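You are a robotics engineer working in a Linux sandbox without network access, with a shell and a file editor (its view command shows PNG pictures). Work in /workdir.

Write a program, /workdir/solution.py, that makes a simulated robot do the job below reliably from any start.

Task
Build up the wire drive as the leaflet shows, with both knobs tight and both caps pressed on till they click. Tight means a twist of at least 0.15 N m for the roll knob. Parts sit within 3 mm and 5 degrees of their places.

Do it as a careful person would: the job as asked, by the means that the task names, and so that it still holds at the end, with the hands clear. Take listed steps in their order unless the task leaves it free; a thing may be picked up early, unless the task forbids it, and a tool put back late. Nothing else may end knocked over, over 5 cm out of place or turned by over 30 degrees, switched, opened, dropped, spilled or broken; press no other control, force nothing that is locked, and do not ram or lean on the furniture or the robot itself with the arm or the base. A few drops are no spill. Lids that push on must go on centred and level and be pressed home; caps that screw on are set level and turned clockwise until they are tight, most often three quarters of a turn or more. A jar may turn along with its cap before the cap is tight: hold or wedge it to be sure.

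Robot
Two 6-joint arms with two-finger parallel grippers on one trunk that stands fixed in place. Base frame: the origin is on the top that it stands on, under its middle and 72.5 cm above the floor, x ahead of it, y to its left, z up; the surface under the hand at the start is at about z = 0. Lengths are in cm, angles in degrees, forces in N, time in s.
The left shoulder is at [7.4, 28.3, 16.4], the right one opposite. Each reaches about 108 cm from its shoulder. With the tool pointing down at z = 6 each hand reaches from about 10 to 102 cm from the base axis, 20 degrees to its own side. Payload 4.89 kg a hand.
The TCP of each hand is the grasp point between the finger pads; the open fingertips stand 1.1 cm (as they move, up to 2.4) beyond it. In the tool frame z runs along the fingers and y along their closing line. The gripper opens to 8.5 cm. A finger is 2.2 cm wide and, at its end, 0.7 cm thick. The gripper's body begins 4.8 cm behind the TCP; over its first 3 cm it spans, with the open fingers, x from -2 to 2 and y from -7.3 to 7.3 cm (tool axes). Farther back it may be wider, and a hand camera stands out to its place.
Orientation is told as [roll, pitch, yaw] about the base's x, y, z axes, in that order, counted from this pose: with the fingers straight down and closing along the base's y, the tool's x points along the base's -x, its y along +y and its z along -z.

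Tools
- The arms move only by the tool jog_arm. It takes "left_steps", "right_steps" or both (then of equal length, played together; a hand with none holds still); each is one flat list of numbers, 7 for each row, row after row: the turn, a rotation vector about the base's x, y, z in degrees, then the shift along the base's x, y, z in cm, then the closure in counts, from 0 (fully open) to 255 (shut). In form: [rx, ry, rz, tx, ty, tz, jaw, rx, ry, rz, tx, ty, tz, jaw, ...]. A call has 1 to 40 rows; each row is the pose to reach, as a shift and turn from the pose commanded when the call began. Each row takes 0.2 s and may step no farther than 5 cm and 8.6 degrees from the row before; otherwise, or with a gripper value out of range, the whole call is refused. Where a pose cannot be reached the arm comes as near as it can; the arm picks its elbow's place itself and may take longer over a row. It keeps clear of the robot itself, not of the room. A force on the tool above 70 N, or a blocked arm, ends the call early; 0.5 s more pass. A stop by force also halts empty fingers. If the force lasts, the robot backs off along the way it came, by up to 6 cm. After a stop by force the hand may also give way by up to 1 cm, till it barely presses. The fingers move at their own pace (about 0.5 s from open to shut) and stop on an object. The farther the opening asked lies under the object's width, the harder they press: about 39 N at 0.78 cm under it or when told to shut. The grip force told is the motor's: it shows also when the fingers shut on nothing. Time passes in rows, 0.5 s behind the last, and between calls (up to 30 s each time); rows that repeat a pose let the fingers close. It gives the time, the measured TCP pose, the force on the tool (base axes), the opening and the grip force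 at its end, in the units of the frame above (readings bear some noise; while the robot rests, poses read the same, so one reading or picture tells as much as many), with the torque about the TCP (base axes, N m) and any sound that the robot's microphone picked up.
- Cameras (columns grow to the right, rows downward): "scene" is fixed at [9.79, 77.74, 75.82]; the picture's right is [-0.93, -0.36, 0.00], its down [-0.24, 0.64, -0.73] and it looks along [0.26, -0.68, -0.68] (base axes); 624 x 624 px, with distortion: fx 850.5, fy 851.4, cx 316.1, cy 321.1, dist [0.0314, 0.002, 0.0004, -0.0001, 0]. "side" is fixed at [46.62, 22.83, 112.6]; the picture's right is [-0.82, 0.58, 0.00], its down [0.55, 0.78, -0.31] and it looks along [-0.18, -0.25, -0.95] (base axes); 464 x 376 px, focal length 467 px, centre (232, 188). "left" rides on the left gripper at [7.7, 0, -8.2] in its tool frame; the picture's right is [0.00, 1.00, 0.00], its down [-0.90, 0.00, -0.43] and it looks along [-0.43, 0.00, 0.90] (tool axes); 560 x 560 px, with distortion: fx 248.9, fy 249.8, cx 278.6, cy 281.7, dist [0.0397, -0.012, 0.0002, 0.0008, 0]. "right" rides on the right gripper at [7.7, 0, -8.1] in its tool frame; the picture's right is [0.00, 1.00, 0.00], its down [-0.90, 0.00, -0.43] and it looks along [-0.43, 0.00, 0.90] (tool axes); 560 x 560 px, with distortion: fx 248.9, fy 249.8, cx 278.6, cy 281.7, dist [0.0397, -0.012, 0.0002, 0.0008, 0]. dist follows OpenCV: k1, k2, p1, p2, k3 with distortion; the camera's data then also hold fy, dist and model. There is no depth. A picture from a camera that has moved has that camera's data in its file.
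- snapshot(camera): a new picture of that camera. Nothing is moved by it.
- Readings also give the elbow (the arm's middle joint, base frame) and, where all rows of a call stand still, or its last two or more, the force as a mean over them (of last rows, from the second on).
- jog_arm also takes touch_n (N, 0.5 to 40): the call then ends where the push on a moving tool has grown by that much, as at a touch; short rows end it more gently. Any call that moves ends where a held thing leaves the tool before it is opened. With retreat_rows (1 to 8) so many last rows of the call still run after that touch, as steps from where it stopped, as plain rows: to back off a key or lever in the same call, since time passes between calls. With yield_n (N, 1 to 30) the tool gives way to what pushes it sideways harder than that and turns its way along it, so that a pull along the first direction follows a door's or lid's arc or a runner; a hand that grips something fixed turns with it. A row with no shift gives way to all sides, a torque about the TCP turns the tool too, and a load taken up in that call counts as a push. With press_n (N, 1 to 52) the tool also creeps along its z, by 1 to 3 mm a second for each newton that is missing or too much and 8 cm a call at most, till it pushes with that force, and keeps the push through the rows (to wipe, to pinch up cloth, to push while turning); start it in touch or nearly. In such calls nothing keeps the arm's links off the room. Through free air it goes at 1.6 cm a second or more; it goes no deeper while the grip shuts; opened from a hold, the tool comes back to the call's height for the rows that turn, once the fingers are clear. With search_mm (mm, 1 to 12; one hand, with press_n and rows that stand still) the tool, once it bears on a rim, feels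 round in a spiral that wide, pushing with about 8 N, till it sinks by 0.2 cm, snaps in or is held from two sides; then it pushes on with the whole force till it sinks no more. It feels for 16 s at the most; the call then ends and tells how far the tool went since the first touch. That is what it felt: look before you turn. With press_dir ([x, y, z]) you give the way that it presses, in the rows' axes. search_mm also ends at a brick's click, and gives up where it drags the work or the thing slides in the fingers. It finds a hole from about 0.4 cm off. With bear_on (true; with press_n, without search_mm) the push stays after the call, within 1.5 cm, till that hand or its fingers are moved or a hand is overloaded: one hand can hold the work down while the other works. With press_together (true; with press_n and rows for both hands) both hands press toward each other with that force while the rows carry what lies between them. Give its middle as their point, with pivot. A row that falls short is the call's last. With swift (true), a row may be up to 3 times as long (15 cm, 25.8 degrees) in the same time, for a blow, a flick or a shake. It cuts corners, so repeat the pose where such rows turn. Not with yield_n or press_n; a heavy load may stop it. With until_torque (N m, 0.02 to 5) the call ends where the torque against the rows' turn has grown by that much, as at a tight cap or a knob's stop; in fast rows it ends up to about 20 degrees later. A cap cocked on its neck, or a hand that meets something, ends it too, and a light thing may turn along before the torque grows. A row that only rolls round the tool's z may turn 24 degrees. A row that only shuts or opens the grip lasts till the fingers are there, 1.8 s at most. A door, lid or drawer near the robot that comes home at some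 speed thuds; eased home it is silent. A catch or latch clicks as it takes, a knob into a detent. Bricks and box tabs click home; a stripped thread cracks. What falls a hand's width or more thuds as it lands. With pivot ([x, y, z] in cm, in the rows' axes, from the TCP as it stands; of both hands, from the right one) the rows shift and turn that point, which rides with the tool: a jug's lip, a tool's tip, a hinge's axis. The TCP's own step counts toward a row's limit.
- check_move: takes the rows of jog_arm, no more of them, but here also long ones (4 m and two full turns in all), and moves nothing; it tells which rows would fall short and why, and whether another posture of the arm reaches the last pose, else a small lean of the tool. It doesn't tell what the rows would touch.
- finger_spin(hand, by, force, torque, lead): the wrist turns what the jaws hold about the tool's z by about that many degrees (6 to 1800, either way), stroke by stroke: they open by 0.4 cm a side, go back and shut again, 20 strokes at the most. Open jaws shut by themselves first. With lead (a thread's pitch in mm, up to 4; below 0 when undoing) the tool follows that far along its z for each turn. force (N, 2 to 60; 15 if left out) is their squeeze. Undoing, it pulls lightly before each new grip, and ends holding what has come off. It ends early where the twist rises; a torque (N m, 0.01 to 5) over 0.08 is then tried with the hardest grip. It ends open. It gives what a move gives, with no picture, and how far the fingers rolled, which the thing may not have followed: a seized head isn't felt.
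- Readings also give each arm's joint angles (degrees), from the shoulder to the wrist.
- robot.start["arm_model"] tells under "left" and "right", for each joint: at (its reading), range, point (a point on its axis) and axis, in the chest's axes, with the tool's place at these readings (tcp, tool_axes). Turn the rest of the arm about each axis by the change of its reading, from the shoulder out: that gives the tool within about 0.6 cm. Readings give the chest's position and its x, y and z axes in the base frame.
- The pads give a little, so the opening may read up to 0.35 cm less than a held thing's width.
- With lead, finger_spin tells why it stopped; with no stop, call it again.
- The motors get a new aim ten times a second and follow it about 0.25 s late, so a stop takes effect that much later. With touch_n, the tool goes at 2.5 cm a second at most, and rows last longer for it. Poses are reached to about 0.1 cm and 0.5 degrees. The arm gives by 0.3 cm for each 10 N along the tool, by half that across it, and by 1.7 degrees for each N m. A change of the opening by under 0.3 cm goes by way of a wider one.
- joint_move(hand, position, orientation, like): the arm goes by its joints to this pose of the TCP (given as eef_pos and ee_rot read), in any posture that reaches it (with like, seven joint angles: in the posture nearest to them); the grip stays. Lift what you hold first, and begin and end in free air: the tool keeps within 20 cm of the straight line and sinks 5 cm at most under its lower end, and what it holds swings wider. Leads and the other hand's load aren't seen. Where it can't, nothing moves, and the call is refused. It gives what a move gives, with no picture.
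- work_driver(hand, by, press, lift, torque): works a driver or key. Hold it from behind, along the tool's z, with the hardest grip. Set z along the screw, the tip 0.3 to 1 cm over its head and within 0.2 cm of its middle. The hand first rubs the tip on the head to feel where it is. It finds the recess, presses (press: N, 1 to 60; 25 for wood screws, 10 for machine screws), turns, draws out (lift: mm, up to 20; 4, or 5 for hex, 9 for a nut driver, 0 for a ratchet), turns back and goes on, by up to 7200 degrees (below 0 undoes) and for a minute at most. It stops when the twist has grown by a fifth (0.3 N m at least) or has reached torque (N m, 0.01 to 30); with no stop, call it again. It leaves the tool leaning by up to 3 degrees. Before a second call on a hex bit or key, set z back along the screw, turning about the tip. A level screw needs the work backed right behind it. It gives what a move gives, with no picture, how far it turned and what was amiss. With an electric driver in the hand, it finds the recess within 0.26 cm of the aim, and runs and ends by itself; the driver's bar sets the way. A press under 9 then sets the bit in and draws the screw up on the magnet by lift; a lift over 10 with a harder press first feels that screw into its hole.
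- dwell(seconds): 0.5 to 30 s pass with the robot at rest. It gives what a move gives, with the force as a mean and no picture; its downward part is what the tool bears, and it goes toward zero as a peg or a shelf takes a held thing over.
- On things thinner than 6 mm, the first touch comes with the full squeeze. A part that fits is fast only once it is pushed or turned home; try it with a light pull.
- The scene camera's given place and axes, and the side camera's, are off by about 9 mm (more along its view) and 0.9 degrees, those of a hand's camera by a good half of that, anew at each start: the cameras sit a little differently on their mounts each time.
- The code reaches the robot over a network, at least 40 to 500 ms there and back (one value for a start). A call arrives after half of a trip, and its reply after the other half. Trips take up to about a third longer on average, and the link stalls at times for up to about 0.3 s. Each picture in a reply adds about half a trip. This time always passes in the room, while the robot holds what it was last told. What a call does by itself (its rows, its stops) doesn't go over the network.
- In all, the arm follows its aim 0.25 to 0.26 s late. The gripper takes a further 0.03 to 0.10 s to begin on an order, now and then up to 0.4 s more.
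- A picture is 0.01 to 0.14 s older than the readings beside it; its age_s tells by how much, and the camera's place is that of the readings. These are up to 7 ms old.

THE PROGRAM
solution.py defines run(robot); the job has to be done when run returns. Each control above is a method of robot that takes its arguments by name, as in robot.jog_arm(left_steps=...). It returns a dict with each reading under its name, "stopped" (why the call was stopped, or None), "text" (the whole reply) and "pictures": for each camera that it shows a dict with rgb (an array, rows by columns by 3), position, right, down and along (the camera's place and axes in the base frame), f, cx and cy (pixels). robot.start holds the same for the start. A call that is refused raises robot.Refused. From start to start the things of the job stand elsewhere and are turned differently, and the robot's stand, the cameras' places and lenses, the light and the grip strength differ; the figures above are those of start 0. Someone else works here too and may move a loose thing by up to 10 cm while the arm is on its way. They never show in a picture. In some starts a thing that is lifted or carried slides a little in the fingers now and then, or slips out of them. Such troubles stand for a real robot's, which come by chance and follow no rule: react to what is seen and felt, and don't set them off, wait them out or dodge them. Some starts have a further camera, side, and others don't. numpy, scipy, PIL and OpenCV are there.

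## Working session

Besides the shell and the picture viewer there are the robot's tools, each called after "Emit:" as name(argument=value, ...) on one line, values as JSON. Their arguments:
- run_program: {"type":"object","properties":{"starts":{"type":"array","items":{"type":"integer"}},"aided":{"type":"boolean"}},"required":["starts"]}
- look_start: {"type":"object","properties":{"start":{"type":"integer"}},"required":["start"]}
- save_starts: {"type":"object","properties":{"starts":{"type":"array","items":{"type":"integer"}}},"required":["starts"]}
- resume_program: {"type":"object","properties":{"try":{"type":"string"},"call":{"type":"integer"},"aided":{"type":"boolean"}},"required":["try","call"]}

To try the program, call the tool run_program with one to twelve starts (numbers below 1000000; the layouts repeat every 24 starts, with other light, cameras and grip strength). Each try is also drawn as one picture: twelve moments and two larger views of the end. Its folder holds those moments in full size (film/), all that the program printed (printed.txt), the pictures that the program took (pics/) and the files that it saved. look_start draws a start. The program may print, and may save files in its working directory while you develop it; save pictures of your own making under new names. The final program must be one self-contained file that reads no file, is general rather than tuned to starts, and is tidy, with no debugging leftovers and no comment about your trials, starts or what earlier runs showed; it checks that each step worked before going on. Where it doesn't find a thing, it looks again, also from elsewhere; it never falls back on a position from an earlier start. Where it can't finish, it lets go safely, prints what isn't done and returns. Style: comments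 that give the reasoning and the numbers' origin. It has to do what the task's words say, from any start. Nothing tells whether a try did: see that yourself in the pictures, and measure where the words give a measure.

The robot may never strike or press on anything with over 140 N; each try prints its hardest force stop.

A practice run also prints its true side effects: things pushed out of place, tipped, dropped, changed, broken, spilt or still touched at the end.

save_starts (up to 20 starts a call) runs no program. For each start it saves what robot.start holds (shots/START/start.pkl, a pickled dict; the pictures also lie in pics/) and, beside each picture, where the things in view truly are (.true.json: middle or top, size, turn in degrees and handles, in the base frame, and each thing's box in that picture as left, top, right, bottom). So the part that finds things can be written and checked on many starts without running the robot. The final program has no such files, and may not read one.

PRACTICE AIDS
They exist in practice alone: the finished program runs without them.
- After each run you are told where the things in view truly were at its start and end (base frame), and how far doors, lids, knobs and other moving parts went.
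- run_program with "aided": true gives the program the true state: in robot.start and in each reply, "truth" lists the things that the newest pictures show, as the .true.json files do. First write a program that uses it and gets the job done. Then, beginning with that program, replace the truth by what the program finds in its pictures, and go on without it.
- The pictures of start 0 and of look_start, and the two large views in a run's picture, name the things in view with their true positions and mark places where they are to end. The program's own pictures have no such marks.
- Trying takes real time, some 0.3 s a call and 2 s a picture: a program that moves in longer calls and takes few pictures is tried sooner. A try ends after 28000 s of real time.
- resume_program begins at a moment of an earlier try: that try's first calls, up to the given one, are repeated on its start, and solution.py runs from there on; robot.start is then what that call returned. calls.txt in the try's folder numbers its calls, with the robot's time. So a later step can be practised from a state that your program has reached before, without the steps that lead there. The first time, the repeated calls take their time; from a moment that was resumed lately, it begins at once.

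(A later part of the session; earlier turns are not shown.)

```bash
cd /workdir; sed -n 1,420p src/p7*
```

```text
# ---------------------------------------------------------------------------- the job

# Tool poses (x, y to the arm's own side, z, lean) from which the two cameras cover the bench.
OVERVIEW = [(42, 36, 32, 0), (28, 36, 30, 25), (24, 13, 30, 25), (42, 13, 32, 0)]
# Tool poses (x, y, z, yaw, lean) in the fixture's frame that show it, and the bench round it, from several sides.
CLOSE_UPS = [(0, 0, 17, -90, 0), (0, 0, 17, 0, 0), (0, 0, 17, 90, 0), (1, 0, 22, 0, 25)]


class Job:
    """What is known to stand where, and the steps that change it."""

    def __init__(self, robot):
        self.robot = robot
        self.arms = [Arm(robot, name) for name in ('left', 'right')]
        self.own_body = [(TRUNK, np.eye(4))] + [(ARM_FOOT, frame([*arm.base, 0])) for arm in self.arms]
        self.fixed = list(self.own_body)
        self.fixture = self.spots = None
        self.loose, self.seated = [], []
        self.held = None        # the grasp of what is in the hand
        self.hold = None        # and that part's pose in the tool frame
        self.spoiled = []       # (arm, tool pose) of grasps that were planned but did not work
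        self.failures = 0       # at the seat in hand

    def obstacles(self, without=None):
        return self.fixed + [part.body for part in self.loose + self.seated if part is not without]

    def load(self):
        """Points on the held part, in the tool frame."""
        return Part(self.held.kind, self.hold).surface if self.held else np.zeros((0, 3))

    def missing(self):
        """The kinds of which fewer stand on the bench than are still to be put in."""
        return list(Counter(kind for kind, _ in SEATS[len(self.seated):]) - Counter(part.kind for part in self.loose))

    # ------------------------------------------------------------------------ getting about

    def way_to(self, arm, goal, lowest=TRAVEL_HEIGHT):
        return next(filter(arm.can_follow, islice(clear_ways(arm, goal, self.obstacles(), self.load(), lowest), 10)), None)

    def travel(self, arm, goal, lowest=TRAVEL_HEIGHT):
        way = self.way_to(arm, goal, lowest)
        if way is None:
            raise Failed(f'the {arm.name} arm has no clear way to {goal[:3, 3].round()}')
        arm.move(way, settle=2)

    def park(self, arm):
        """High up and well to its own side, where it is out of the other arm's way."""
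        goal = tool_pose(*arm.base + [36, 17 * arm.side], 36, 0)
        if difference(arm.aim, goal)[0] > 1:
            self.travel(arm, goal)

    def use(self, arm):
        for other in self.arms:
            if other is not arm:
                self.park(other)

    def reaches(self, arm, tool):
        """Whether the arm can come down to this pose from above, with 0.6 to spare toward its base."""
        self.use(arm)
        hover, inward = lifted(tool, HOVER), arm.base - tool[:2, 3]
        spare = frame([*0.6 * inward / np.linalg.norm(inward), 0])
        way = next(clear_ways(arm, hover, self.obstacles()), None)
        return way is not None and arm.can_follow(way + [spare @ hover, spare @ tool, tool])

    def first_in_reach(self, options):
        """The best of the (merit, arm, tool poses, result) options whose poses the arm can reach."""
        refused = list(self.spoiled)
        for _, arm, tools, result in sorted(options, key=lambda option: -option[0]):
            if not any(arm is other and np.all(np.less(difference(tool, pose), (2, 14)))
                       for tool in tools for other, pose in refused):
                blocked = next((tool for tool in tools if not self.reaches(arm, tool)), None)
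                if blocked is None:
                    return result
                refused.append((arm, blocked))
        return None

    # ------------------------------------------------------------------------ looking

    def look_from(self, arm, poses):
        """Yields a view from each of these poses that the arm can safely get to."""
        self.use(arm)
        arm.set_opening(OPEN)
        for pose in poses:
            room = min(hand_room(pose, OPEN, self.obstacles()), wrist_room(arm, pose, self.obstacles()))
            way = room > 1.5 and self.way_to(arm, pose)
            if way:
                arm.move(way, settle=2)     # a picture is up to 0.14 s older than its pose
                yield arm.look()

    def survey(self):
        """Finds the fixture, its surroundings and the loose parts, and calibrates both cameras."""
        swivel, views = (0, 0, 35, -35)[self.failures % 4], []      # after failures, it looks from elsewhere
        for arm in self.arms:
            own = list(self.look_from(arm, [tool_pose(x, y * arm.side, z, swivel, lean) for x, y, z, lean in OVERVIEW]))
            arm.bench_hue = bench_hue(own)
            views += own
        fixture = find_fixture(views) if self.fixture is None else self.fixture
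        if fixture is None:
            raise Failed('the fixture is not to be seen')
        self.map_surroundings(fixture, views)
        poses = [fixture @ tool_pose(x, y, z, yaw + swivel, lean) for x, y, z, yaw, lean in CLOSE_UPS]
        close_ups = [view for arm in self.arms[::-1] for view in self.look_from(arm, poses)]
        if self.fixture is None:
            fixture, support = calibrate(fixture, views + close_ups)
            if support < 0.5:       # a good fit has about 0.75
                raise Failed('the fixture does not fit its pictures')
            self.fixture = fixture
            self.map_surroundings(fixture, views)
        views += close_ups
        for view in views:
            view.hidden = 0.0
        self.spots = bare_spots(views)
        earlier, self.loose = self.loose, find_parts(views, self.fixed + [part.body for part in self.seated])
        if self.failures:
            self.loose = [part for part in self.loose if self.trusts(part, earlier)]
        for kind in self.missing():
            self.recover(self.hunt(kind, views, close_ups))

    def trusts(self, part, earlier):
        """From afar a fallen part can pass for a standing one, so newcomers like the last one handled are in doubt."""
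        known = any(other.kind is part.kind and np.linalg.norm((other.pose - part.pose)[:3, 3]) < 0.7 for other in earlier)
        unlike = part.kind.colour != SEATS[len(self.seated)][0].colour
        return known or unlike or part.support > 0.7 and part.kind not in MOUTHS

    def map_surroundings(self, fixture, views):
        for view in views:
            view.hidden = body_mask(view, [(FIXTURE, fixture)])
        self.fixed = self.own_body + find_surroundings(views) + [(FIXTURE, fixture)]

    def confirm(self, part, view):
        """Corrects a part's place by a close look. Returns whether a grasp planned for it still holds."""
        view.hidden = body_mask(view, self.fixed)
        if len(outline(view, part.kind.shape, part.pose)) < 20:
            return True     # it is out of this camera's sight, so the fingers have to tell
        seen = locate(part.kind, part.pose, [view])
        if seen.support < 0.45:
            self.loose.remove(part)
            self.loose += find_parts([view], self.obstacles())
            if part.kind in self.missing():
                raise Failed(f'a {part.kind.name} is not where it was')
            return False
        change = wrap(yaw_of(seen.pose) - yaw_of(part.pose), part.kind.symmetry or 1e-9)
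        shift = np.linalg.norm(seen.pose[:3, 3] - part.pose[:3, 3])
        part.pose = upright(*seen.pose[:3, 3], yaw_of(part.pose) + change)
        return shift < 0.5 and abs(change) < 8

    # ------------------------------------------------------------------------ getting a lost part back

    def hide_known(self, kind, views, fixture=FIXTURE):
        """Masks what could be taken for this kind: parts of its colour, and the others' axles and handles."""
        parts = [(part.kind.shape[part.kind.colour != kind.colour:], part.pose) for part in self.loose + self.seated]
        for view in views:
            view.hidden = body_mask(view, self.fixed[:-1] + [(fixture, self.fixture)] + parts)

    def inspect(self, kind, spot):
        """Looks at a spot on the bench from all sides, as slantwise as may be, and searches there."""
        views = []
        for arm in sorted(self.arms, key=lambda arm: np.linalg.norm(arm.base - spot[:2])):
            for twist in range(-144, 145, 72) if len(views) < 3 else ():
                yaw = arm_heading(arm, tool_pose(*spot, 0)) + twist
                poses = [tool_pose(*spot, yaw, lean) @ frame([2.5, 0, -kind.radius - distance])
                         for lean in (-10, 20, 50) for distance in (6, 12)]
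                poses = [pose for pose in poses if suits(arm, pose) and in_sight(pose, spot + UP, self.obstacles())]
                views += islice(self.look_from(arm, poses), 1)
        self.hide_known(kind, views)
        return search(kind, spot, views)

    def hunt(self, kind, views, close_ups):
        """The best match for a missing part, on the bench or else on the fixture's plate."""
        self.hide_known(kind, views)
        found = [Part(kind, np.eye(4), 0.0)]
        for spot in list(islice(odd_spots(kind, views, 0.6), 4)):
            found.append(self.inspect(kind, spot))
            if found[-1].support > 0.6:
                return found[-1]
        self.hide_known(kind, close_ups, [prism for prism in FIXTURE if prism.foot >= PLATE_TOP and kind.colour == 'grey'])
        found += [search(kind, spot, close_ups) for spot in odd_spots(kind, close_ups, PLATE_TOP + 1.4)
                  if gap_between(spot[None], self.fixed[-1:]) < 2]
        return max(found, key=lambda part: part.support)

    def recover(self, part):
        """Makes a part that was found stand on the bench. One upside down takes two quarter turns."""
        kind, (next_kind, seat) = part.kind, SEATS[len(self.seated)]
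        seat = self.fixture @ seat
        for _ in range(5):
            if part.support < 0.4:
                return
            turned = wrap(yaw_of(part.pose) - yaw_of(seat), kind.symmetry or 1e-9)
            shift, angle = difference(seat @ upright(0, 0, 0, yaw_of(part.pose) - yaw_of(seat) - turned), part.pose)
            if kind is next_kind and kind not in (KNOB, CAP) and shift < 0.3 and angle < 5:
                return self.seated.append(Part(kind, seat))
            if tilt_of(part.pose) < 12 and gap_between(part.surface, self.obstacles()) > 0.1 and part.lowest < 1:
                return self.loose.append(Part(kind, upright(*part.pose[:2, 3], 0, yaw_of(part.pose)), part.support))
            self.pick(self.plan_fetch(list(stand_ins(part)), kind))
            part = self.inspect(kind, self.set_down())

    # ------------------------------------------------------------------------ picking up

    def plan_direct(self, kind, seat):
        """An upright grasp that also leaves the hand room at the seat, with the hand's yaw there."""
        options, rooms = [], {}
        for part in self.loose:
            if part.kind is not kind:
                continue
            obstacles = self.obstacles(part)
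            for grasp in grasps(self.arms, part, obstacles, [grip for grip in kind.grips if grip.exact], UPRIGHT):
                for extra in range(0, 360, kind.symmetry or 15):
                    goal = seat @ upright(0, 0, 0, extra) @ inverse(grasp.hold)
                    key = grasp.grip, (grasp.yaw + extra) % 360
                    if key not in rooms:
                        # At the seat the plate is always near; a little higher, the room to the sides shows.
                        rooms[key] = [hand_room(lifted(goal, z), grasp.grip.width + PLAY, obstacles) for z in (0, 0.4)]
                    if grasp.room > 0.3 and rooms[key][0] > 0.05 and suits(grasp.arm, goal):
                        turning = abs(twist_of(grasp.arm, goal) - twist_of(grasp.arm, grasp.tool))
                        merit = grasp.merit + np.minimum(rooms[key], (0.4, 0.8)).sum() - 0.0005 * turning
                        options.append((merit, grasp.arm, [grasp.tool, goal], (grasp, yaw_of(goal))))
        return self.first_in_reach(options)

    def plan_fetch(self, parts, kind):
        """Any grasp, leaning or canted if need be, that gets one of these parts out of a cramped place."""
        for attitudes, room in ((LEANING, 0.35), (LEANING + CANTED, 0)):
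            options = [(rescue_merit(grasp) if part.fallen else grasp.merit, grasp.arm, [grasp.tool], grasp) for part in parts
                       for grasp in grasps(self.arms, part, self.obstacles(part), part.kind.grips, attitudes) if grasp.room > room]
            grasp = self.first_in_reach(option for option in options if option[0] is not None)
            if grasp:
                return grasp
        raise Failed(f'no {kind.name} is to be seen within reach')

    def pick(self, grasp):
        """Takes the part up. Returns False if a close look shows that the grasp needs a new plan."""
        arm, grip, part = grasp.arm, grasp.grip, grasp.part
        self.use(arm)
        arm.set_opening(grip.width + np.clip(2 * grasp.room, PLAY, 1.4))
        try:
            self.travel(arm, grasp.hover)
            if not part.fallen and not self.confirm(part, arm.look()):
                return False
            self.loose = [other for other in self.loose if other is not part]
            self.close_on(grasp)
        except Failed:
            self.spoiled.append((arm, grasp.tool))
            raise
        self.held, self.hold = grasp, inverse(arm.measured) @ grasp.canted
        # The fingers have drawn the part to their middle, and squared it if it has flat sides.
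        if len(grip.yaws) == 2:
            self.hold[:3, :3] = grasp.hold[:3, :3]
        self.hold[1, 3] = grasp.hold[1, 3]
        if part.fallen:
            self.hold = self.hold @ inverse(part.pose) @ part.fallen.pose
        arm.move(self.way_up(arm), stride=1.5, touch_n=20)
        return True

    def close_on(self, grasp):
        arm, grip = grasp.arm, grasp.grip
        arm.move([grasp.hover])
        stopped = arm.follow([grasp.tool], stride=0.5, settle=1, touch_n=6)
        if not stopped:
            arm.grip(0)
        if stopped or not (grip.width - 0.35 if grip.exact else 0.4) < arm.gap < grip.width + 0.25:
            why = 'they touched something on the way down' if stopped else f'they shut to {arm.gap} cm'
            arm.grip(grip.width + PLAY)
            arm.move([grasp.hover], stride=1.5)
            raise Failed(f'the fingers did not get hold of the {grasp.kind.name}: {why}')

    def way_up(self, arm):
        """Straight up, unless the part lies on the bench under something: then it is first drawn out sideways."""
        obstacles, load, start = self.obstacles(), self.load(), lifted(arm.aim, 0.2)
        if arm.aim[2, 3] < PLATE_TOP and gap_between(apply(start, load), obstacles) < 0.3:
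            points = np.vstack([hand_points(round(arm.gap, 1)), load])
            start = max((frame(turn('z', way) @ [1.2, 0, 0]) @ start for way in range(0, 360, 15)),
                        key=lambda pose: gap_between(apply(pose, points), obstacles))
        return [lifted(arm.aim, 0.2), start, frame(self.held.canted[:3, 2] * HOVER) @ start]

    def let_go(self, arm):
        arm.grip(self.held.grip.width + PLAY)
        self.held = None

    def set_down(self):
        """Puts the held part, as upright as the hand can lean, on a bare spot. Returns the spot."""
        arm, kind, obstacles, load = self.held.arm, self.held.kind, self.obstacles(), self.load()
        spots = np.c_[self.spots, np.zeros(len(self.spots))]
        room = gaps(spots, obstacles) - kind.radius
        stretch = np.linalg.norm(self.spots - arm.base, axis=1)
        rating = (np.minimum(room, 7) - 0.05 * np.linalg.norm(spots - arm.aim[:3, 3], axis=1)
                  - 10 * ((stretch < 32) | (stretch > 55) | (arm.side * spots[:, 1] < 0) | (spots[:, 0] < 18)))
        options = []
        for k, yaw in product(np.argsort(-rating)[:24:3], range(0, 360, 30)):
            tool = tool_pose(0, 0, 0, yaw, np.clip(upright_lean(self.hold), *LEAN_RANGE))
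            points = apply(tool, load)
            tool = frame(spots[k] - [*points[:, :2].mean(0), points[:, 2].min()]) @ tool
            # The wrist keeps off the uprights at the wall, too.
            if suits(arm, tool) and wrist_room(arm, tool, obstacles) > 4.5 and gap_between(apply(tool, load), obstacles) > 0.5:
                merit = min(hand_room(tool, arm.gap + PLAY, obstacles), 2) + 0.3 * rating[k]
                options.append((merit - 0.003 * abs(twist_of(arm, tool) - arm.twist), arm, [tool], tool))
        tool = self.first_in_reach(options)
        if tool is None:
            raise Failed(f'there is no room to set the {kind.name} down')
        self.travel(arm, lifted(tool, HOVER), lowest=8)
        arm.follow([lifted(tool, -0.5)], stride=0.3, settle=1, touch_n=5)
        pose, spot = arm.measured @ self.hold, apply(arm.measured, load).mean(0)
        if not self.held.part.fallen:       # how a fallen part comes to rest remains to be seen
            self.loose.append(Part(kind, upright(*pose[:2, 3], 0, yaw_of(pose))))
        self.let_go(arm)
        arm.move([lifted(arm.aim, HOVER)], stride=1.5)
        return np.r_[spot[:2], 1.0]

    # ------------------------------------------------------------------------ putting in

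    def check_hold(self, arm):
        """Looks at the held part. One that has not slid is found within 0.14 cm and 3 degrees."""
        kind, view = self.held.kind, arm.look()
        spread, fits = (0.2, 0.03, 0.2, 0, 6, 2 * (kind in (DRIVE_ROLL, GUARD))), []
        # A long slide is only found from a shifted start; to win, that has to fit clearly better.
        for x, z in [(0, 0), (0.5, 0), (-0.5, 0), (1.1, 0), (-1.1, 0), (0, 0.5)]:
            start = view.tool @ frame([x, 0, z]) @ self.hold
            pose, support = fit(kind.shape, start, [view], spread, (4, 3, 2, 1.5), axes=view.tool[:3, :3])
            fits.append((support - 0.15 * (1 + self.failures) * bool(x or z), inverse(view.tool) @ pose))
        support, hold = max(fits, key=lambda entry: entry[0])
        shift, angle = difference(self.hold, hold)
        if support < 0.3 or shift > 0.2 or angle > 4.5:
            self.hold = hold
            raise Failed(f'the {kind.name} has slid in the fingers')

    def insert(self, seat, yaw):
        arm, kind = self.held.arm, self.held.kind
        goal = seating(kind, seat, self.hold, yaw)
        self.travel(arm, lifted(goal, kind.lead_in + 1.6))      # the thin studs stand 1.1 over the shafts
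        self.check_hold(arm)
        self.lower(arm, goal)
        if kind is KNOB:
            self.screw_on(arm, goal)
        self.let_go(arm)
        arm.move([lifted(arm.aim, 1), drawn_back(arm.aim, TRAVEL_HEIGHT - 2)], stride=1.5, settle=2)
        # The twist and the click have vouched for knobs and caps.
        if kind not in (KNOB, CAP) and not shows_at(Part(kind, seat), [arm.look()]):
            raise Failed(f'the {kind.name} is not seen on its seat')
        self.seated.append(Part(kind, seat))

    def lower(self, arm, goal):
        """Brings the held part down onto its seat: a knob onto its thread, a cap till it clicks."""
        kind = self.held.kind

        def height():
            return arm.measured[2, 3] - goal[2, 3]

        def home():
            if arm.gap < self.held.grip.width - 0.5:
                raise Failed(f'the {kind.name} has left the fingers')
            if kind is CAP:
                return 'snap' in arm.reply['text']
            return height() < (0.8 if kind is KNOB else 0.2) and np.hypot(*(arm.measured - goal)[:2, 3]) < 0.4

        for _ in range(3):
            # 0.3 past the seat the arm pushes with 10 N, by its given stiffness.
            arm.follow([lifted(goal, -0.3)], stride=0.15, settle=1, touch_n=10)
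            if not home() and height() > kind.lead_in - 0.3:    # it bears on a rim
                arm.play([arm.aim] * 3, press_n=12, search_mm=3)
            if not home() and height() < kind.lead_in - 0.3:    # it is in, but binds; at 27 N it would slide in the fingers
                arm.play([arm.aim] * 6, press_n=22 if kind is CAP else 14)
            if home():
                return
            if arm.follow([lifted(arm.aim, kind.lead_in + 0.4 - height())], stride=0.3, touch_n=15):
                break
            arm.move([lifted(goal, kind.lead_in + 0.4)])
        raise Failed(f'the {kind.name} does not go home')

    def screw_on(self, arm, goal):
        """The thread is 0.6 long at a pitch of 1 mm: some 2150 degrees, of which a call turns about 1000."""
        turned = 0
        for _ in range(4):
            rolled, stopped = arm.spin(1440, force=20, torque=0.25, lead=1.0)
            turned += rolled
            if stopped:
                break
        if 'rose to the torque' in arm.reply['text'] and (turned > 1500 or arm.measured[2, 3] - goal[2, 3] < 0.3):
            return
        # It is cocked or has not taken: it comes off again, so that it can be set on afresh.
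        arm.spin(-min(turned + 360, 1800), force=20, torque=0.5, lead=-1.0)
        raise Failed(f'the roll knob did not get tight on its seat ({stopped})')

    # ------------------------------------------------------------------------ the whole

    def install(self, kind, seat):
        """Seats a part of this kind; one that cannot be held rightly where it stands is first moved."""
        for _ in range(6):
            plan = self.plan_direct(kind, seat)
            if plan is None:
                if self.pick(self.plan_fetch([part for part in self.loose if part.kind is kind], kind)):
                    self.set_down()
            elif self.pick(plan[0]):
                return self.insert(seat, plan[1])
        raise Failed(f'no {kind.name} could be taken up')

    def free_hand(self):
        """After a failure: whatever is still held goes back on the bench."""
        if self.held:
            arm = self.held.arm
            arm.grip(0)
            # It may still be on a shaft, so it is drawn straight up; if it sticks, it is left there.
            if arm.gap < 0.4 or arm.follow([lifted(arm.aim, HOVER)], stride=0.4, touch_n=15):
                self.let_go(arm)
                arm.move([lifted(arm.aim, HOVER)], stride=1.5)
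            else:
                self.set_down()

    def build(self):
        known = False
        while len(self.seated) < len(SEATS) and self.failures < 8:
            try:
                if known:
                    kind, seat = SEATS[len(self.seated)]
                    self.install(kind, self.fixture @ seat)
                    self.failures, self.spoiled = 0, []
                else:
                    self.free_hand()
                    if self.failures != 1 or self.missing():    # a first mishap that lost nothing needs no new look
                        self.survey()
                    known = True
```

```bash
cd /workdir; sed -n 420,800p src/p7*
```

```text
                    known = True
            except (Failed, self.robot.Refused) as why:
                print(f'Trouble: {why}.')
                self.failures, known = self.failures + 1, False

    def withdraw(self):
        """Leaves the hands empty and clear of the work, whatever has gone before."""
        for step in (self.free_hand, self.put_down_here, lambda: self.park(self.arms[0]), lambda: self.park(self.arms[1])):
            try:
                step()
            except (Failed, self.robot.Refused) as why:
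                print(f'Trouble: {why}.')

    def put_down_here(self):
        """The last resort for a part that is still held: straight down till it touches."""
        if self.held:
            arm = self.held.arm
            arm.follow([lifted(arm.aim, -arm.aim[2, 3])], stride=0.5, touch_n=5)
            self.let_go(arm)
            arm.move([lifted(arm.aim, HOVER)], stride=1.5)


def run(robot):
    job = Job(robot)
    job.build()
    job.withdraw()
    left = [kind.name for kind, _ in SEATS[len(job.seated):]]
    print('Not done, still to be put in: ' + ', '.join(left) if left else 'The wire drive is built up.')
```

```bash
cd /workdir; cat src/p1* src/p2*
```

```text
"""Builds up the wire drive with two arms, guided by the two hand cameras.

Lengths are in cm and angles in degrees, in the robot's base frame (the bench top is z = 0).
"""
from collections import Counter
from dataclasses import dataclass, replace
from functools import lru_cache
from itertools import islice, product

import cv2
import numpy as np
from scipy.spatial.transform import Rotation

UP = np.array([0.0, 0.0, 1.0])


class Failed(Exception):
    """A step did not work; the message says what was seen or felt."""


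# ---------------------------------------------------------------------------- frames

def turn(axis, degrees):
    return Rotation.from_euler(axis, degrees, degrees=True).as_matrix()


def wrap(angle, period=360.0):
    return (angle + period / 2) % period - period / 2


def frame(position, rotation=np.eye(3)):
    pose = np.eye(4)
    pose[:3, :3], pose[:3, 3] = rotation, position
    return pose


def upright(x, y, z, yaw):
    return frame([x, y, z], turn('z', yaw))


def lifted(pose, height):
    return frame(height * UP) @ pose


def apply(pose, points):
    return np.asarray(points, float) @ pose[:3, :3].T + pose[:3, 3]


def inverse(pose):
    return frame(-pose[:3, :3].T @ pose[:3, 3], pose[:3, :3].T)


def nudge(step):
    """A small motion from six numbers: the shift, then a rotation vector in radians."""
    return frame(step[:3], Rotation.from_rotvec(step[3:6]).as_matrix())


def yaw_of(pose):
    return np.degrees(np.arctan2(-pose[0, 1], pose[1, 1]))


def tilt_of(pose):
    return np.degrees(np.arccos(np.clip(pose[2, 2], -1, 1)))


def difference(first, second):
    """How far two poses lie apart, in cm and in degrees."""
    change = inverse(first) @ second
    return np.linalg.norm(change[:3, 3]), np.degrees(Rotation.from_matrix(change[:3, :3]).magnitude())


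FINGERS_DOWN = np.diag([-1.0, 1.0, -1.0])


def tool_pose(x, y, z, yaw, lean=0.0):
    """The fingers close along the yaw's y; lean tips them toward the camera's side."""
    return frame([x, y, z], turn('z', yaw) @ turn('y', lean) @ FINGERS_DOWN)


# ---------------------------------------------------------------------------- pictures

# The hand camera in the tool frame, from the robot's description: it looks 25.6 degrees inward.
CAMERA_MOUNT = frame([7.7, 0.0, -8.2], turn('y', -25.57) @ turn('z', 90))


class View:
    """A hand camera's picture, placed by the tool's measured pose and the hand's mount."""

    def __init__(self, picture, arm):
        self.arm, self.tool, self.gap = arm, arm.measured.copy(), arm.gap
        self.rgb = np.asarray(picture['rgb'], np.float32)
        self.size = self.rgb.shape[0]
        # The given centre counts from the picture's corner, array indices from a pixel's middle.
        self.focal = np.array([picture['f'], picture.get('fy', picture['f'])])
        self.centre = np.array([picture['cx'], picture['cy']]) - 0.5
        self.dist = np.array(picture.get('dist', np.zeros(5)), float)
        self.layers = {}
        self.hidden = 0.0       # a mask of known things that stand before what is looked for

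    def layer(self, maker):
        """An image derived from this picture, made once."""
        if maker not in self.layers:
            self.layers[maker] = maker(self)
        return self.layers[maker]

    @property
    def pose(self):
        return self.tool @ self.arm.mount

    @property
    def eye(self):
        return self.pose[:3, 3]

    def project(self, points, pose=None):
        local = apply(inverse(self.pose if pose is None else pose), points)
        depth = np.maximum(local[..., 2], 0.1)
        x, y = local[..., 0] / depth, local[..., 1] / depth
        k1, k2, p1, p2 = self.dist[:4]
        r2 = np.minimum(x * x + y * y, 3.0)     # the lens model only holds inside the picture
        gain = 1 + k1 * r2 + k2 * r2 * r2
        return np.stack([x * gain + 2 * p1 * x * y + p2 * (r2 + 2 * x * x),
                         y * gain + 2 * p2 * x * y + p1 * (r2 + 2 * y * y)], -1) * self.focal + self.centre

    def on_level(self, pixels, z):
        """Where the rays of these pixels meet the height z."""
        matrix = np.array([[self.focal[0], 0, self.centre[0]], [0, self.focal[1], self.centre[1]], [0, 0, 1]])
        flat = cv2.undistortPoints(np.asarray(pixels, float).reshape(-1, 1, 2), matrix, self.dist)[:, 0]
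        rays = np.c_[flat, np.ones(len(flat))] @ self.pose[:3, :3].T
        return self.eye + rays * ((z - self.eye[2]) / np.minimum(rays[:, 2], -1e-3))[:, None]


def sample(image, pixels, mode=cv2.INTER_LINEAR):
    """The image's values at an array of (column, row) pairs; zero outside."""
    pixels = np.asarray(pixels, np.float32)
    grid = pixels.reshape(-1, pixels.shape[-2], 2)
    return cv2.remap(image, grid, None, mode).reshape(pixels.shape[:-1] + image.shape[2:])


# ---------------------------------------------------------------------------- arms

OPEN = 8.5


def tip_length(gap):
    """How far the fingertips stand beyond the TCP: the fingers swing forward as they close."""
    return np.interp(gap, [1.8, 2.5, 3.5, 4.5, 5.8, 7.2, 8.5], [2.41, 2.38, 2.3, 2.18, 1.93, 1.55, 1.08])


def blend(start, end, share):
    spin = Rotation.from_matrix(end[:3, :3] @ start[:3, :3].T).as_rotvec()
    return frame(start[:3, 3] + share * (end - start)[:3, 3], Rotation.from_rotvec(share * spin).as_matrix() @ start[:3, :3])


def between(start, end, stride):
    """Poses from start (left out) to end, at most stride cm and 8 degrees apart."""
    count = int(np.ceil(max(np.divide(difference(start, end), (stride, 8)).max(), 1)))
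    return [blend(start, end, k / count) for k in range(1, count + 1)]


class Arm:
    """One arm with its gripper and camera. `aim` is the commanded pose, which rows count from."""

    def __init__(self, robot, name):
        self.robot, self.name = robot, name
        self.side = 1 if name == 'left' else -1
        self.base = np.array(robot.start['arm_model'][name]['point'][0][:2])
        self.mount = CAMERA_MOUNT.copy()
        self.jaw = 0.0
        self.read(robot.start)
        self.aim = self.measured.copy()

    def read(self, reply):
        self.reply = reply
        attitude = Rotation.from_euler('xyz', reply[self.name + '_ee_rot'], degrees=True).as_matrix()
        self.measured = frame(reply[self.name + '_eef_pos'], attitude @ FINGERS_DOWN)
        self.gap = reply[self.name + '_finger_gap']
        self.twist = self.side * reply[self.name + '_joint angles'][-1]    # the right arm's readings are mirrored
        return reply

    def look(self):
        return View(self.robot.snapshot(camera=self.name)['pictures'][self.name], self)

    def rows(self, poses):
        flat, last = [], np.zeros(3)
        for pose in poses:
            spin = Rotation.from_matrix(pose[:3, :3] @ self.aim[:3, :3].T).as_rotvec(degrees=True)
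            # Past half a turn, the same attitude is told the long way round, so that the rows run on.
            other = spin * (1 - 360 / max(np.linalg.norm(spin), 1e-6))
            last = min(spin, other, key=lambda option: np.linalg.norm(option - last))
            flat += [*last, *(pose[:3, 3] - self.aim[:3, 3]), self.jaw]
        return [float(value) for value in flat]

    def can_follow(self, way):
        """Asks the robot whether these poses are in reach and clear of its own body."""
        return 'fall short' not in self.robot.check_move(**{self.name + '_steps': self.rows(way)})['text']

    def set_opening(self, gap):
        """The opening that the next rows ask for; it falls by 0.0336 cm a count."""
        self.jaw = float(np.clip((8.52 - gap) / 0.0336, 0, 255))

    def play(self, poses, **options):
        """One call of jog_arm. Returns why it ended early, or None."""
        reply = self.read(self.robot.jog_arm(**{self.name + '_steps': self.rows(poses)}, **options))
        stopped = reply['stopped'] or ('out of reach' if 'out of reach' in reply['text'] else None)
        if stopped and 'touch_n' in options:        # the aim stays on the rows' line, as far along as the tool got
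            self.aim = min(between(self.aim, poses[-1], 0.02), key=lambda pose: np.linalg.norm((pose - self.measured)[:3, 3]))
        else:
            self.aim = self.measured.copy() if stopped or 'press_n' in options else poses[-1]
        return stopped

    def follow(self, way, stride=3.5, settle=0, **options):
        """Goes through the poses in short rows, and holds the last for `settle` rows more."""
        poses = [self.aim]
        for pose in way:
            if not np.allclose(pose, poses[-1], atol=0.01) or len(poses) == 1 and pose is way[-1]:
                poses += between(poses[-1], pose, stride)
        poses = poses[1:] + poses[-1:] * settle
        for first in range(0, len(poses), 40):
            stopped = self.play(poses[first:first + 40], **options)
            if stopped:
                return stopped
        return None

    def move(self, way, **options):
        """Follows a way through free air; to be stopped on it is a failure."""
        stopped = self.follow(way, **options)
        if stopped:
            raise Failed(f'the {self.name} arm did not get through: {stopped}')
        # Each move misses by some 0.07 at random, so only a share of the miss is put down to the aim.
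        self.aim = blend(self.aim, self.measured, 0.3)

    def spin(self, by, **options):
        """Turns what the fingers hold, stroke by stroke. Returns how far they rolled and why they stopped."""
        reply = self.read(self.robot.finger_spin(hand=self.name, by=by, **options))
        self.aim = self.measured.copy()
        return reply['fingers rolled'], reply['stopped']

    def grip(self, gap):
        """Sets the fingers where the hand is; a gap of 0 is the hardest grip."""
        self.set_opening(gap)
        self.play([self.aim] * 2)


# ---------------------------------------------------------------------------- shapes

@dataclass
class Prism:
    """An upright cylinder (half is its radius) or block (half is a pair) in its owner's frame.

    `shows` tells which of its edges the fit relies on: 'all', only the 'sides' (pins, whose tips
    are chamfered), only the 'rim' (a hole, which takes up no room) or 'none'.
    """
    x: float
    y: float
    half: object
    foot: float
    top: float
    shows: str = 'all'
    bevel: float = 0.03

    @property
    def round(self):
        return np.isscalar(self.half)

    def distance(self, points, endless=False):
        """Signed distance of points from it; if endless, all that lies under it counts as inside."""
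        flat = np.abs(points[..., :2] - [self.x, self.y])
        if self.round:
            across = np.hypot(flat[..., 0], flat[..., 1]) - self.half
        else:
            across = outside(flat[..., 0] - self.half[0], flat[..., 1] - self.half[1])
        height = points[..., 2] - self.top
        return outside(across, height if endless else np.maximum(height, self.foot - points[..., 2]))

    def contour(self, spacing):
        """Points round its cross-section, about its own middle, with their outward normals."""
        if self.round:
            angles = np.linspace(0, 2 * np.pi, int(np.clip(2 * np.pi * self.half / spacing, 16, 48)), endpoint=False)
            normals = np.c_[np.cos(angles), np.sin(angles), 0 * angles]
            return self.half * normals, normals
        half, points, normals = np.array([*self.half, 0.0]), [], []
        for normal in np.array([[1.0, 0, 0], [0, 1, 0], [-1, 0, 0], [0, -1, 0]]):
            along = np.cross(UP, normal)
            length = abs(along @ half) - 0.15       # corners are blurred in a picture
            count = int(np.clip(2 * length / spacing, 6, 36))
            points.append(normal * half + np.linspace(-length, length, count)[:, None] * along)
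            normals.append(np.tile(normal, (count, 1)))
        return np.vstack(points), np.vstack(normals)

    def surface(self):
        """Points round its foot and its top."""
        return np.vstack([self.contour(1.0)[0] + [self.x, self.y, z] for z in (self.foot, self.top)])

    def edges(self, eye):
        """Rows of (point, direction, outward) for the edges that this eye sees.

        Outward points away from the body on its outline, and is zero on edges inside the outline.
        """
        middle = np.array([self.x, self.y, 0.0])
        eye = eye - middle
        points, normals = self.contour(0.22)
        along = np.cross(UP, normals)
        facing = np.sum((eye - points) * normals, 1) > 0
        found = [np.zeros((0, 3, 3))]

        def grazed(core, direction, side):
            """On a rounded edge the outline lies where the line of sight grazes it."""
            out = np.cross(direction, eye - core)
            out *= (np.sign(np.sum(out * side, 1)) / np.linalg.norm(out, axis=1))[:, None]
            found.append(np.stack([middle + core + self.bevel * out, direction, out], 1))

        for z, way in ((self.top, 1), (self.foot, -1)):
            end_shows, ends = way * (eye[2] - z) > 0, np.stack([middle + points + z * UP, along, 0 * along], 1)
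            if self.shows == 'rim' and end_shows:
                return ends
            if self.shows == 'all':
                core, last = points - self.bevel * (normals + way * UP) + z * UP, facing != end_shows
                grazed(core[last], along[last], normals[last] + way * UP)
                if end_shows and self.bevel < 0.1:      # only a sharp edge shows between end and side
                    found.append(ends[facing])
        # Upright outlines stand where the side turns away, if the eye looks slantwise enough.
        if self.shows != 'rim' and np.hypot(*eye[:2]) * (self.top - self.foot) > 0.4 * abs(eye[2] - self.top):
            heights = np.linspace(0.25, 0.75, 6)[:, None] * (self.top - self.foot) + self.foot
            for k in np.flatnonzero(facing != np.roll(facing, 1)):
                side = normals[k] + normals[k - 1]
                corner = side[:2] / (np.linalg.norm(side) if self.round else 1) * (np.array(self.half) - self.bevel)
                grazed(np.r_[corner, 0] + heights * UP, np.tile(UP, (6, 1)), side)
        return np.concatenate(found)


def outside(a, b):
    """Signed distance from the corner where both a and b are below zero."""
    return np.hypot(np.maximum(a, 0), np.maximum(b, 0)) + np.minimum(np.maximum(a, b), 0)


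def distance_to(shape, pose, points, endless=False):
    local = apply(inverse(pose), points)
    return np.min([prism.distance(local, endless) for prism in shape if prism.shows != 'rim'], 0)


def screened(points, eye, shape):
    """Which points have this shape between them and the eye."""
    rays = eye - points
    rays /= np.linalg.norm(rays, axis=-1, keepdims=True)
    steps = np.r_[np.arange(0.3, 3, 0.25), np.arange(3, 14, 0.5)]
    return distance_to(shape, np.eye(4), points[:, None] + steps[:, None] * rays[:, None]).min(1) < 0.05


# All sizes were measured by fitting these shapes to hand-camera pictures from many sides.
# The fixture's frame: under the plate's middle, x toward the motor, y along the wire.
PLATE_TOP = 6.0
FIXTURE = [Prism(0, 0, (6.68, 10.45), 4.8, PLATE_TOP, bevel=0.16),     # plate
           Prism(0, 0, (7.62, 10.89), 0, 0.9, bevel=0.1),              # blue base
           Prism(0, 0, (5.5, 8.5), 0.9, 4.8, 'none'),                  # gear housing
           Prism(8.9, 0, (3.4, 1.9), 1.0, 4.8, 'none'),                # motor
           Prism(5.03, 0, 0.59, PLATE_TOP, 10.6, 'sides')]             # the guard's rest
for _y in (1, -1):
    FIXTURE += [Prism(-5.27, 9.4 * _y, 0.59, PLATE_TOP, 10.6, 'sides'),    # post
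                Prism(-5.27, 9.4 * _y, 0.3, 10.6, 11.6, 'none'),           # its pin
                Prism(-2.8, 3.7 * _y, (0.5, 0.5), PLATE_TOP, 7.9),         # square shaft
                Prism(-2.8, 3.7 * _y, 0.3, 7.9, 9.0, 'none'),              # its stud
                Prism(2.58, 5.85 * _y, 0.29, PLATE_TOP, 7.2, 'sides'),     # the arm's stop pin
                Prism(3.99, 7.53 * _y, 0.29, PLATE_TOP, 7.6, 'sides')]     # the arm's pivot pin
FIXTURE += [Prism(-0.8, _y, (0.95, 1.35), PLATE_TOP, 6.5, 'none') for _y in (-8, 0, 8)]    # pockets

# The robot's own trunk in the base frame: foot, bracket and the lower part of the pole.
TRUNK = [Prism(0, 0, 4.6, 0, 4.5, 'none'), Prism(0, 0, 3.5, 4.5, 8.5, 'none'),
         Prism(-1.5, 0, (8.5, 2.3), 8.3, 10.0, 'none'), Prism(-1, 0, 2.5, 10, 20, 'none')]
ARM_FOOT = [Prism(0, 0, 7.6, 0, 2.5, 'none'), Prism(0, 0, 6.0, 2.5, 22, 'none')]


@dataclass(eq=False)
class Grip:
    """A way to hold a part, in the part's frame."""
    width: float
    tips: float             # height of the fingertips over its foot
    yaws: tuple = tuple(range(0, 360, 15))      # of the hand; a round thing takes any
    along: float = 0.0      # place along its x
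    exact: bool = True      # if not, it only serves to bring the part to a better place


@dataclass(eq=False)
class Kind:
    """A kind of part, standing on its foot, and how it is held."""
    name: str
    colour: str
    shape: list
    symmetry: float     # it looks the same after this turn; 0 if it is round
    grips: list
    lead_in: float      # how far over its seat the close fit begins

    @property
    def height(self):
        return max(prism.top for prism in self.shape)

    @property
    def radius(self):
        """Of a ball round its body."""
        return np.hypot(np.linalg.norm(self.shape[0].half), self.shape[0].top / 2)


# The fingertips stay clear of what surrounds each seat: the pockets' walls (0.5 high) for a
# guide, the guides' tops for a knob while it is spun, the pressure roll for a cap. A pressure arm
# is held midway between its two holes, or fetched by its axle.
GUIDE = Kind('wire guide', 'yellow', [Prism(0, 0, (0.98, 0.58), 0, 2.4, bevel=0.05)], 180,
             [Grip(1.2, 0.9, (0, 180)), Grip(2.0, 0.9, (90, 270)), Grip(2.3, 0.6, exact=False)], 0.5)
SPACER = Kind('roll spacer', 'grey', [Prism(0, 0, 1.28, 0, 0.8), Prism(0, 0, 0.75, 0, 0.8, 'rim')], 0,
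              [Grip(2.6, 0.18)], 1.9)
LEVER = Kind('pressure arm', 'red',
             [Prism(0, 0, (3.39, 0.89), 0, 0.8), Prism(-2.5, 0, 0.39, 0.8, 3.0, bevel=0.1),
              Prism(2.5, 0, 0.33, 0, 0.8, 'rim'), Prism(0.3, 0, 0.33, 0, 0.8, 'rim')], 360,
             [Grip(1.8, 0.18, (0, 180), 1.4), Grip(0.8, 1.2, along=-2.5, exact=False)], 1.6)
DRIVE_ROLL = Kind('drive roll', 'grey', [Prism(0, 0, 1.96, 0, 1.2), Prism(0, 0, (0.52, 0.52), 0, 1.2, 'rim')], 90,
                  [Grip(4.0, 0.25)], 1.1)
PRESSURE_ROLL = Kind('pressure roll', 'grey', [Prism(0, 0, 1.48, 0, 1.2), Prism(0, 0, 0.45, 0, 1.2, 'rim')], 0,
                     [Grip(3.0, 0.25)], 2.2)
KNOB = Kind('roll knob', 'yellow', [Prism(0, 0, 1.19, 0, 1.6), Prism(0, 0, 0.32, 0, 1.6, 'rim')], 0,
            [Grip(2.4, 0.55)], 1.0)
CAP = Kind('axle cap', 'blue', [Prism(0, 0, 0.88, 0, 1.4, bevel=0.2)], 0, [Grip(1.8, 0.4)], 1.0)
GUARD = Kind('drive guard', 'yellow',
             [Prism(0, 0, (10.3, 6.0), 0, 0.36), Prism(0, 0, 1.17, 0.36, 2.8, bevel=0.15),
              Prism(9.4, -5.11, 0.34, 0, 0.36, 'rim'), Prism(-9.4, -5.11, 0.34, 0, 0.36, 'rim')], 360,
             [Grip(2.4, 1.0)], 1.0)
KINDS = [GUIDE, SPACER, LEVER, DRIVE_ROLL, PRESSURE_ROLL, KNOB, CAP, GUARD]

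# The leaflet's steps 2 to 9 in their order: each part's seat in the fixture's frame.
SEATS = [(GUIDE, upright(-0.8, y, 6.0, 90)) for y in (0, -8, 8)] + [
    (kind, upright(x, y * side, z, yaw * side))
    for kind, x, y, z, yaw in [(SPACER, -2.8, 3.7, 6.0, 0), (LEVER, 2.385, 5.615, 6.0, 50),
                               (DRIVE_ROLL, -2.8, 3.7, 6.8, 0), (PRESSURE_ROLL, 0.78, 3.7, 6.8, 0),
                               (KNOB, -2.8, 3.7, 8.0, 0), (CAP, 0.78, 3.7, 8.0, 0)]
    for side in (-1, 1)] + [(GUARD, upright(-0.16, 0, 10.6, -90))]


def finger_profile(gap):
    """Rows of (tool z, half width in x, inner y, outer y) from a fingertip back to the palm.

    Read off pictures of the gripper: a finger thickens from 0.7 at its tip to 3 at its link.
    """
    tip, inner = tip_length(gap), gap / 2
    return np.array([[tip, 1.1, inner, inner + 0.7], [tip - 1.5, 1.1, inner, inner + 1.3],
                     [tip - 3.75, 1.35, inner, inner + 2.0], [tip - 5.0, 1.95, inner, inner + 3.0],
                     [-5.5, 2.0, 0.0, min(inner + 5.4, 7.3)], [-7.8, 2.0, 0.0, 7.3]])


def silhouette(view, solids, margin):
    """The pixels that these convex bodies (each given by its corners) cover, with a margin."""
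    mask = np.zeros((view.size, view.size), np.uint8)
    for corners in solids:
        corners = corners[apply(inverse(view.pose), corners)[:, 2] > 1]
        if len(corners):
            cv2.fillConvexPoly(mask, cv2.convexHull(view.project(corners).round().astype(np.int32)), 1)
    return cv2.dilate(mask, np.ones((2 * margin + 1,) * 2, np.uint8)).astype(np.float32)


def finger_mask(view):
    profile = finger_profile(view.gap)
    return silhouette(view, [apply(view.tool, [(x, side * y, z) for z, half, *ys in pair for x in (half, -half) for y in ys])
                             for side in (1, -1) for pair in zip(profile, profile[1:])], 3)


def body_mask(view, bodies):
    return silhouette(view, [np.maximum(apply(pose, prism.surface()), [-np.inf, -np.inf, 0])
                             for shape, pose in bodies for prism in shape], 2)
```

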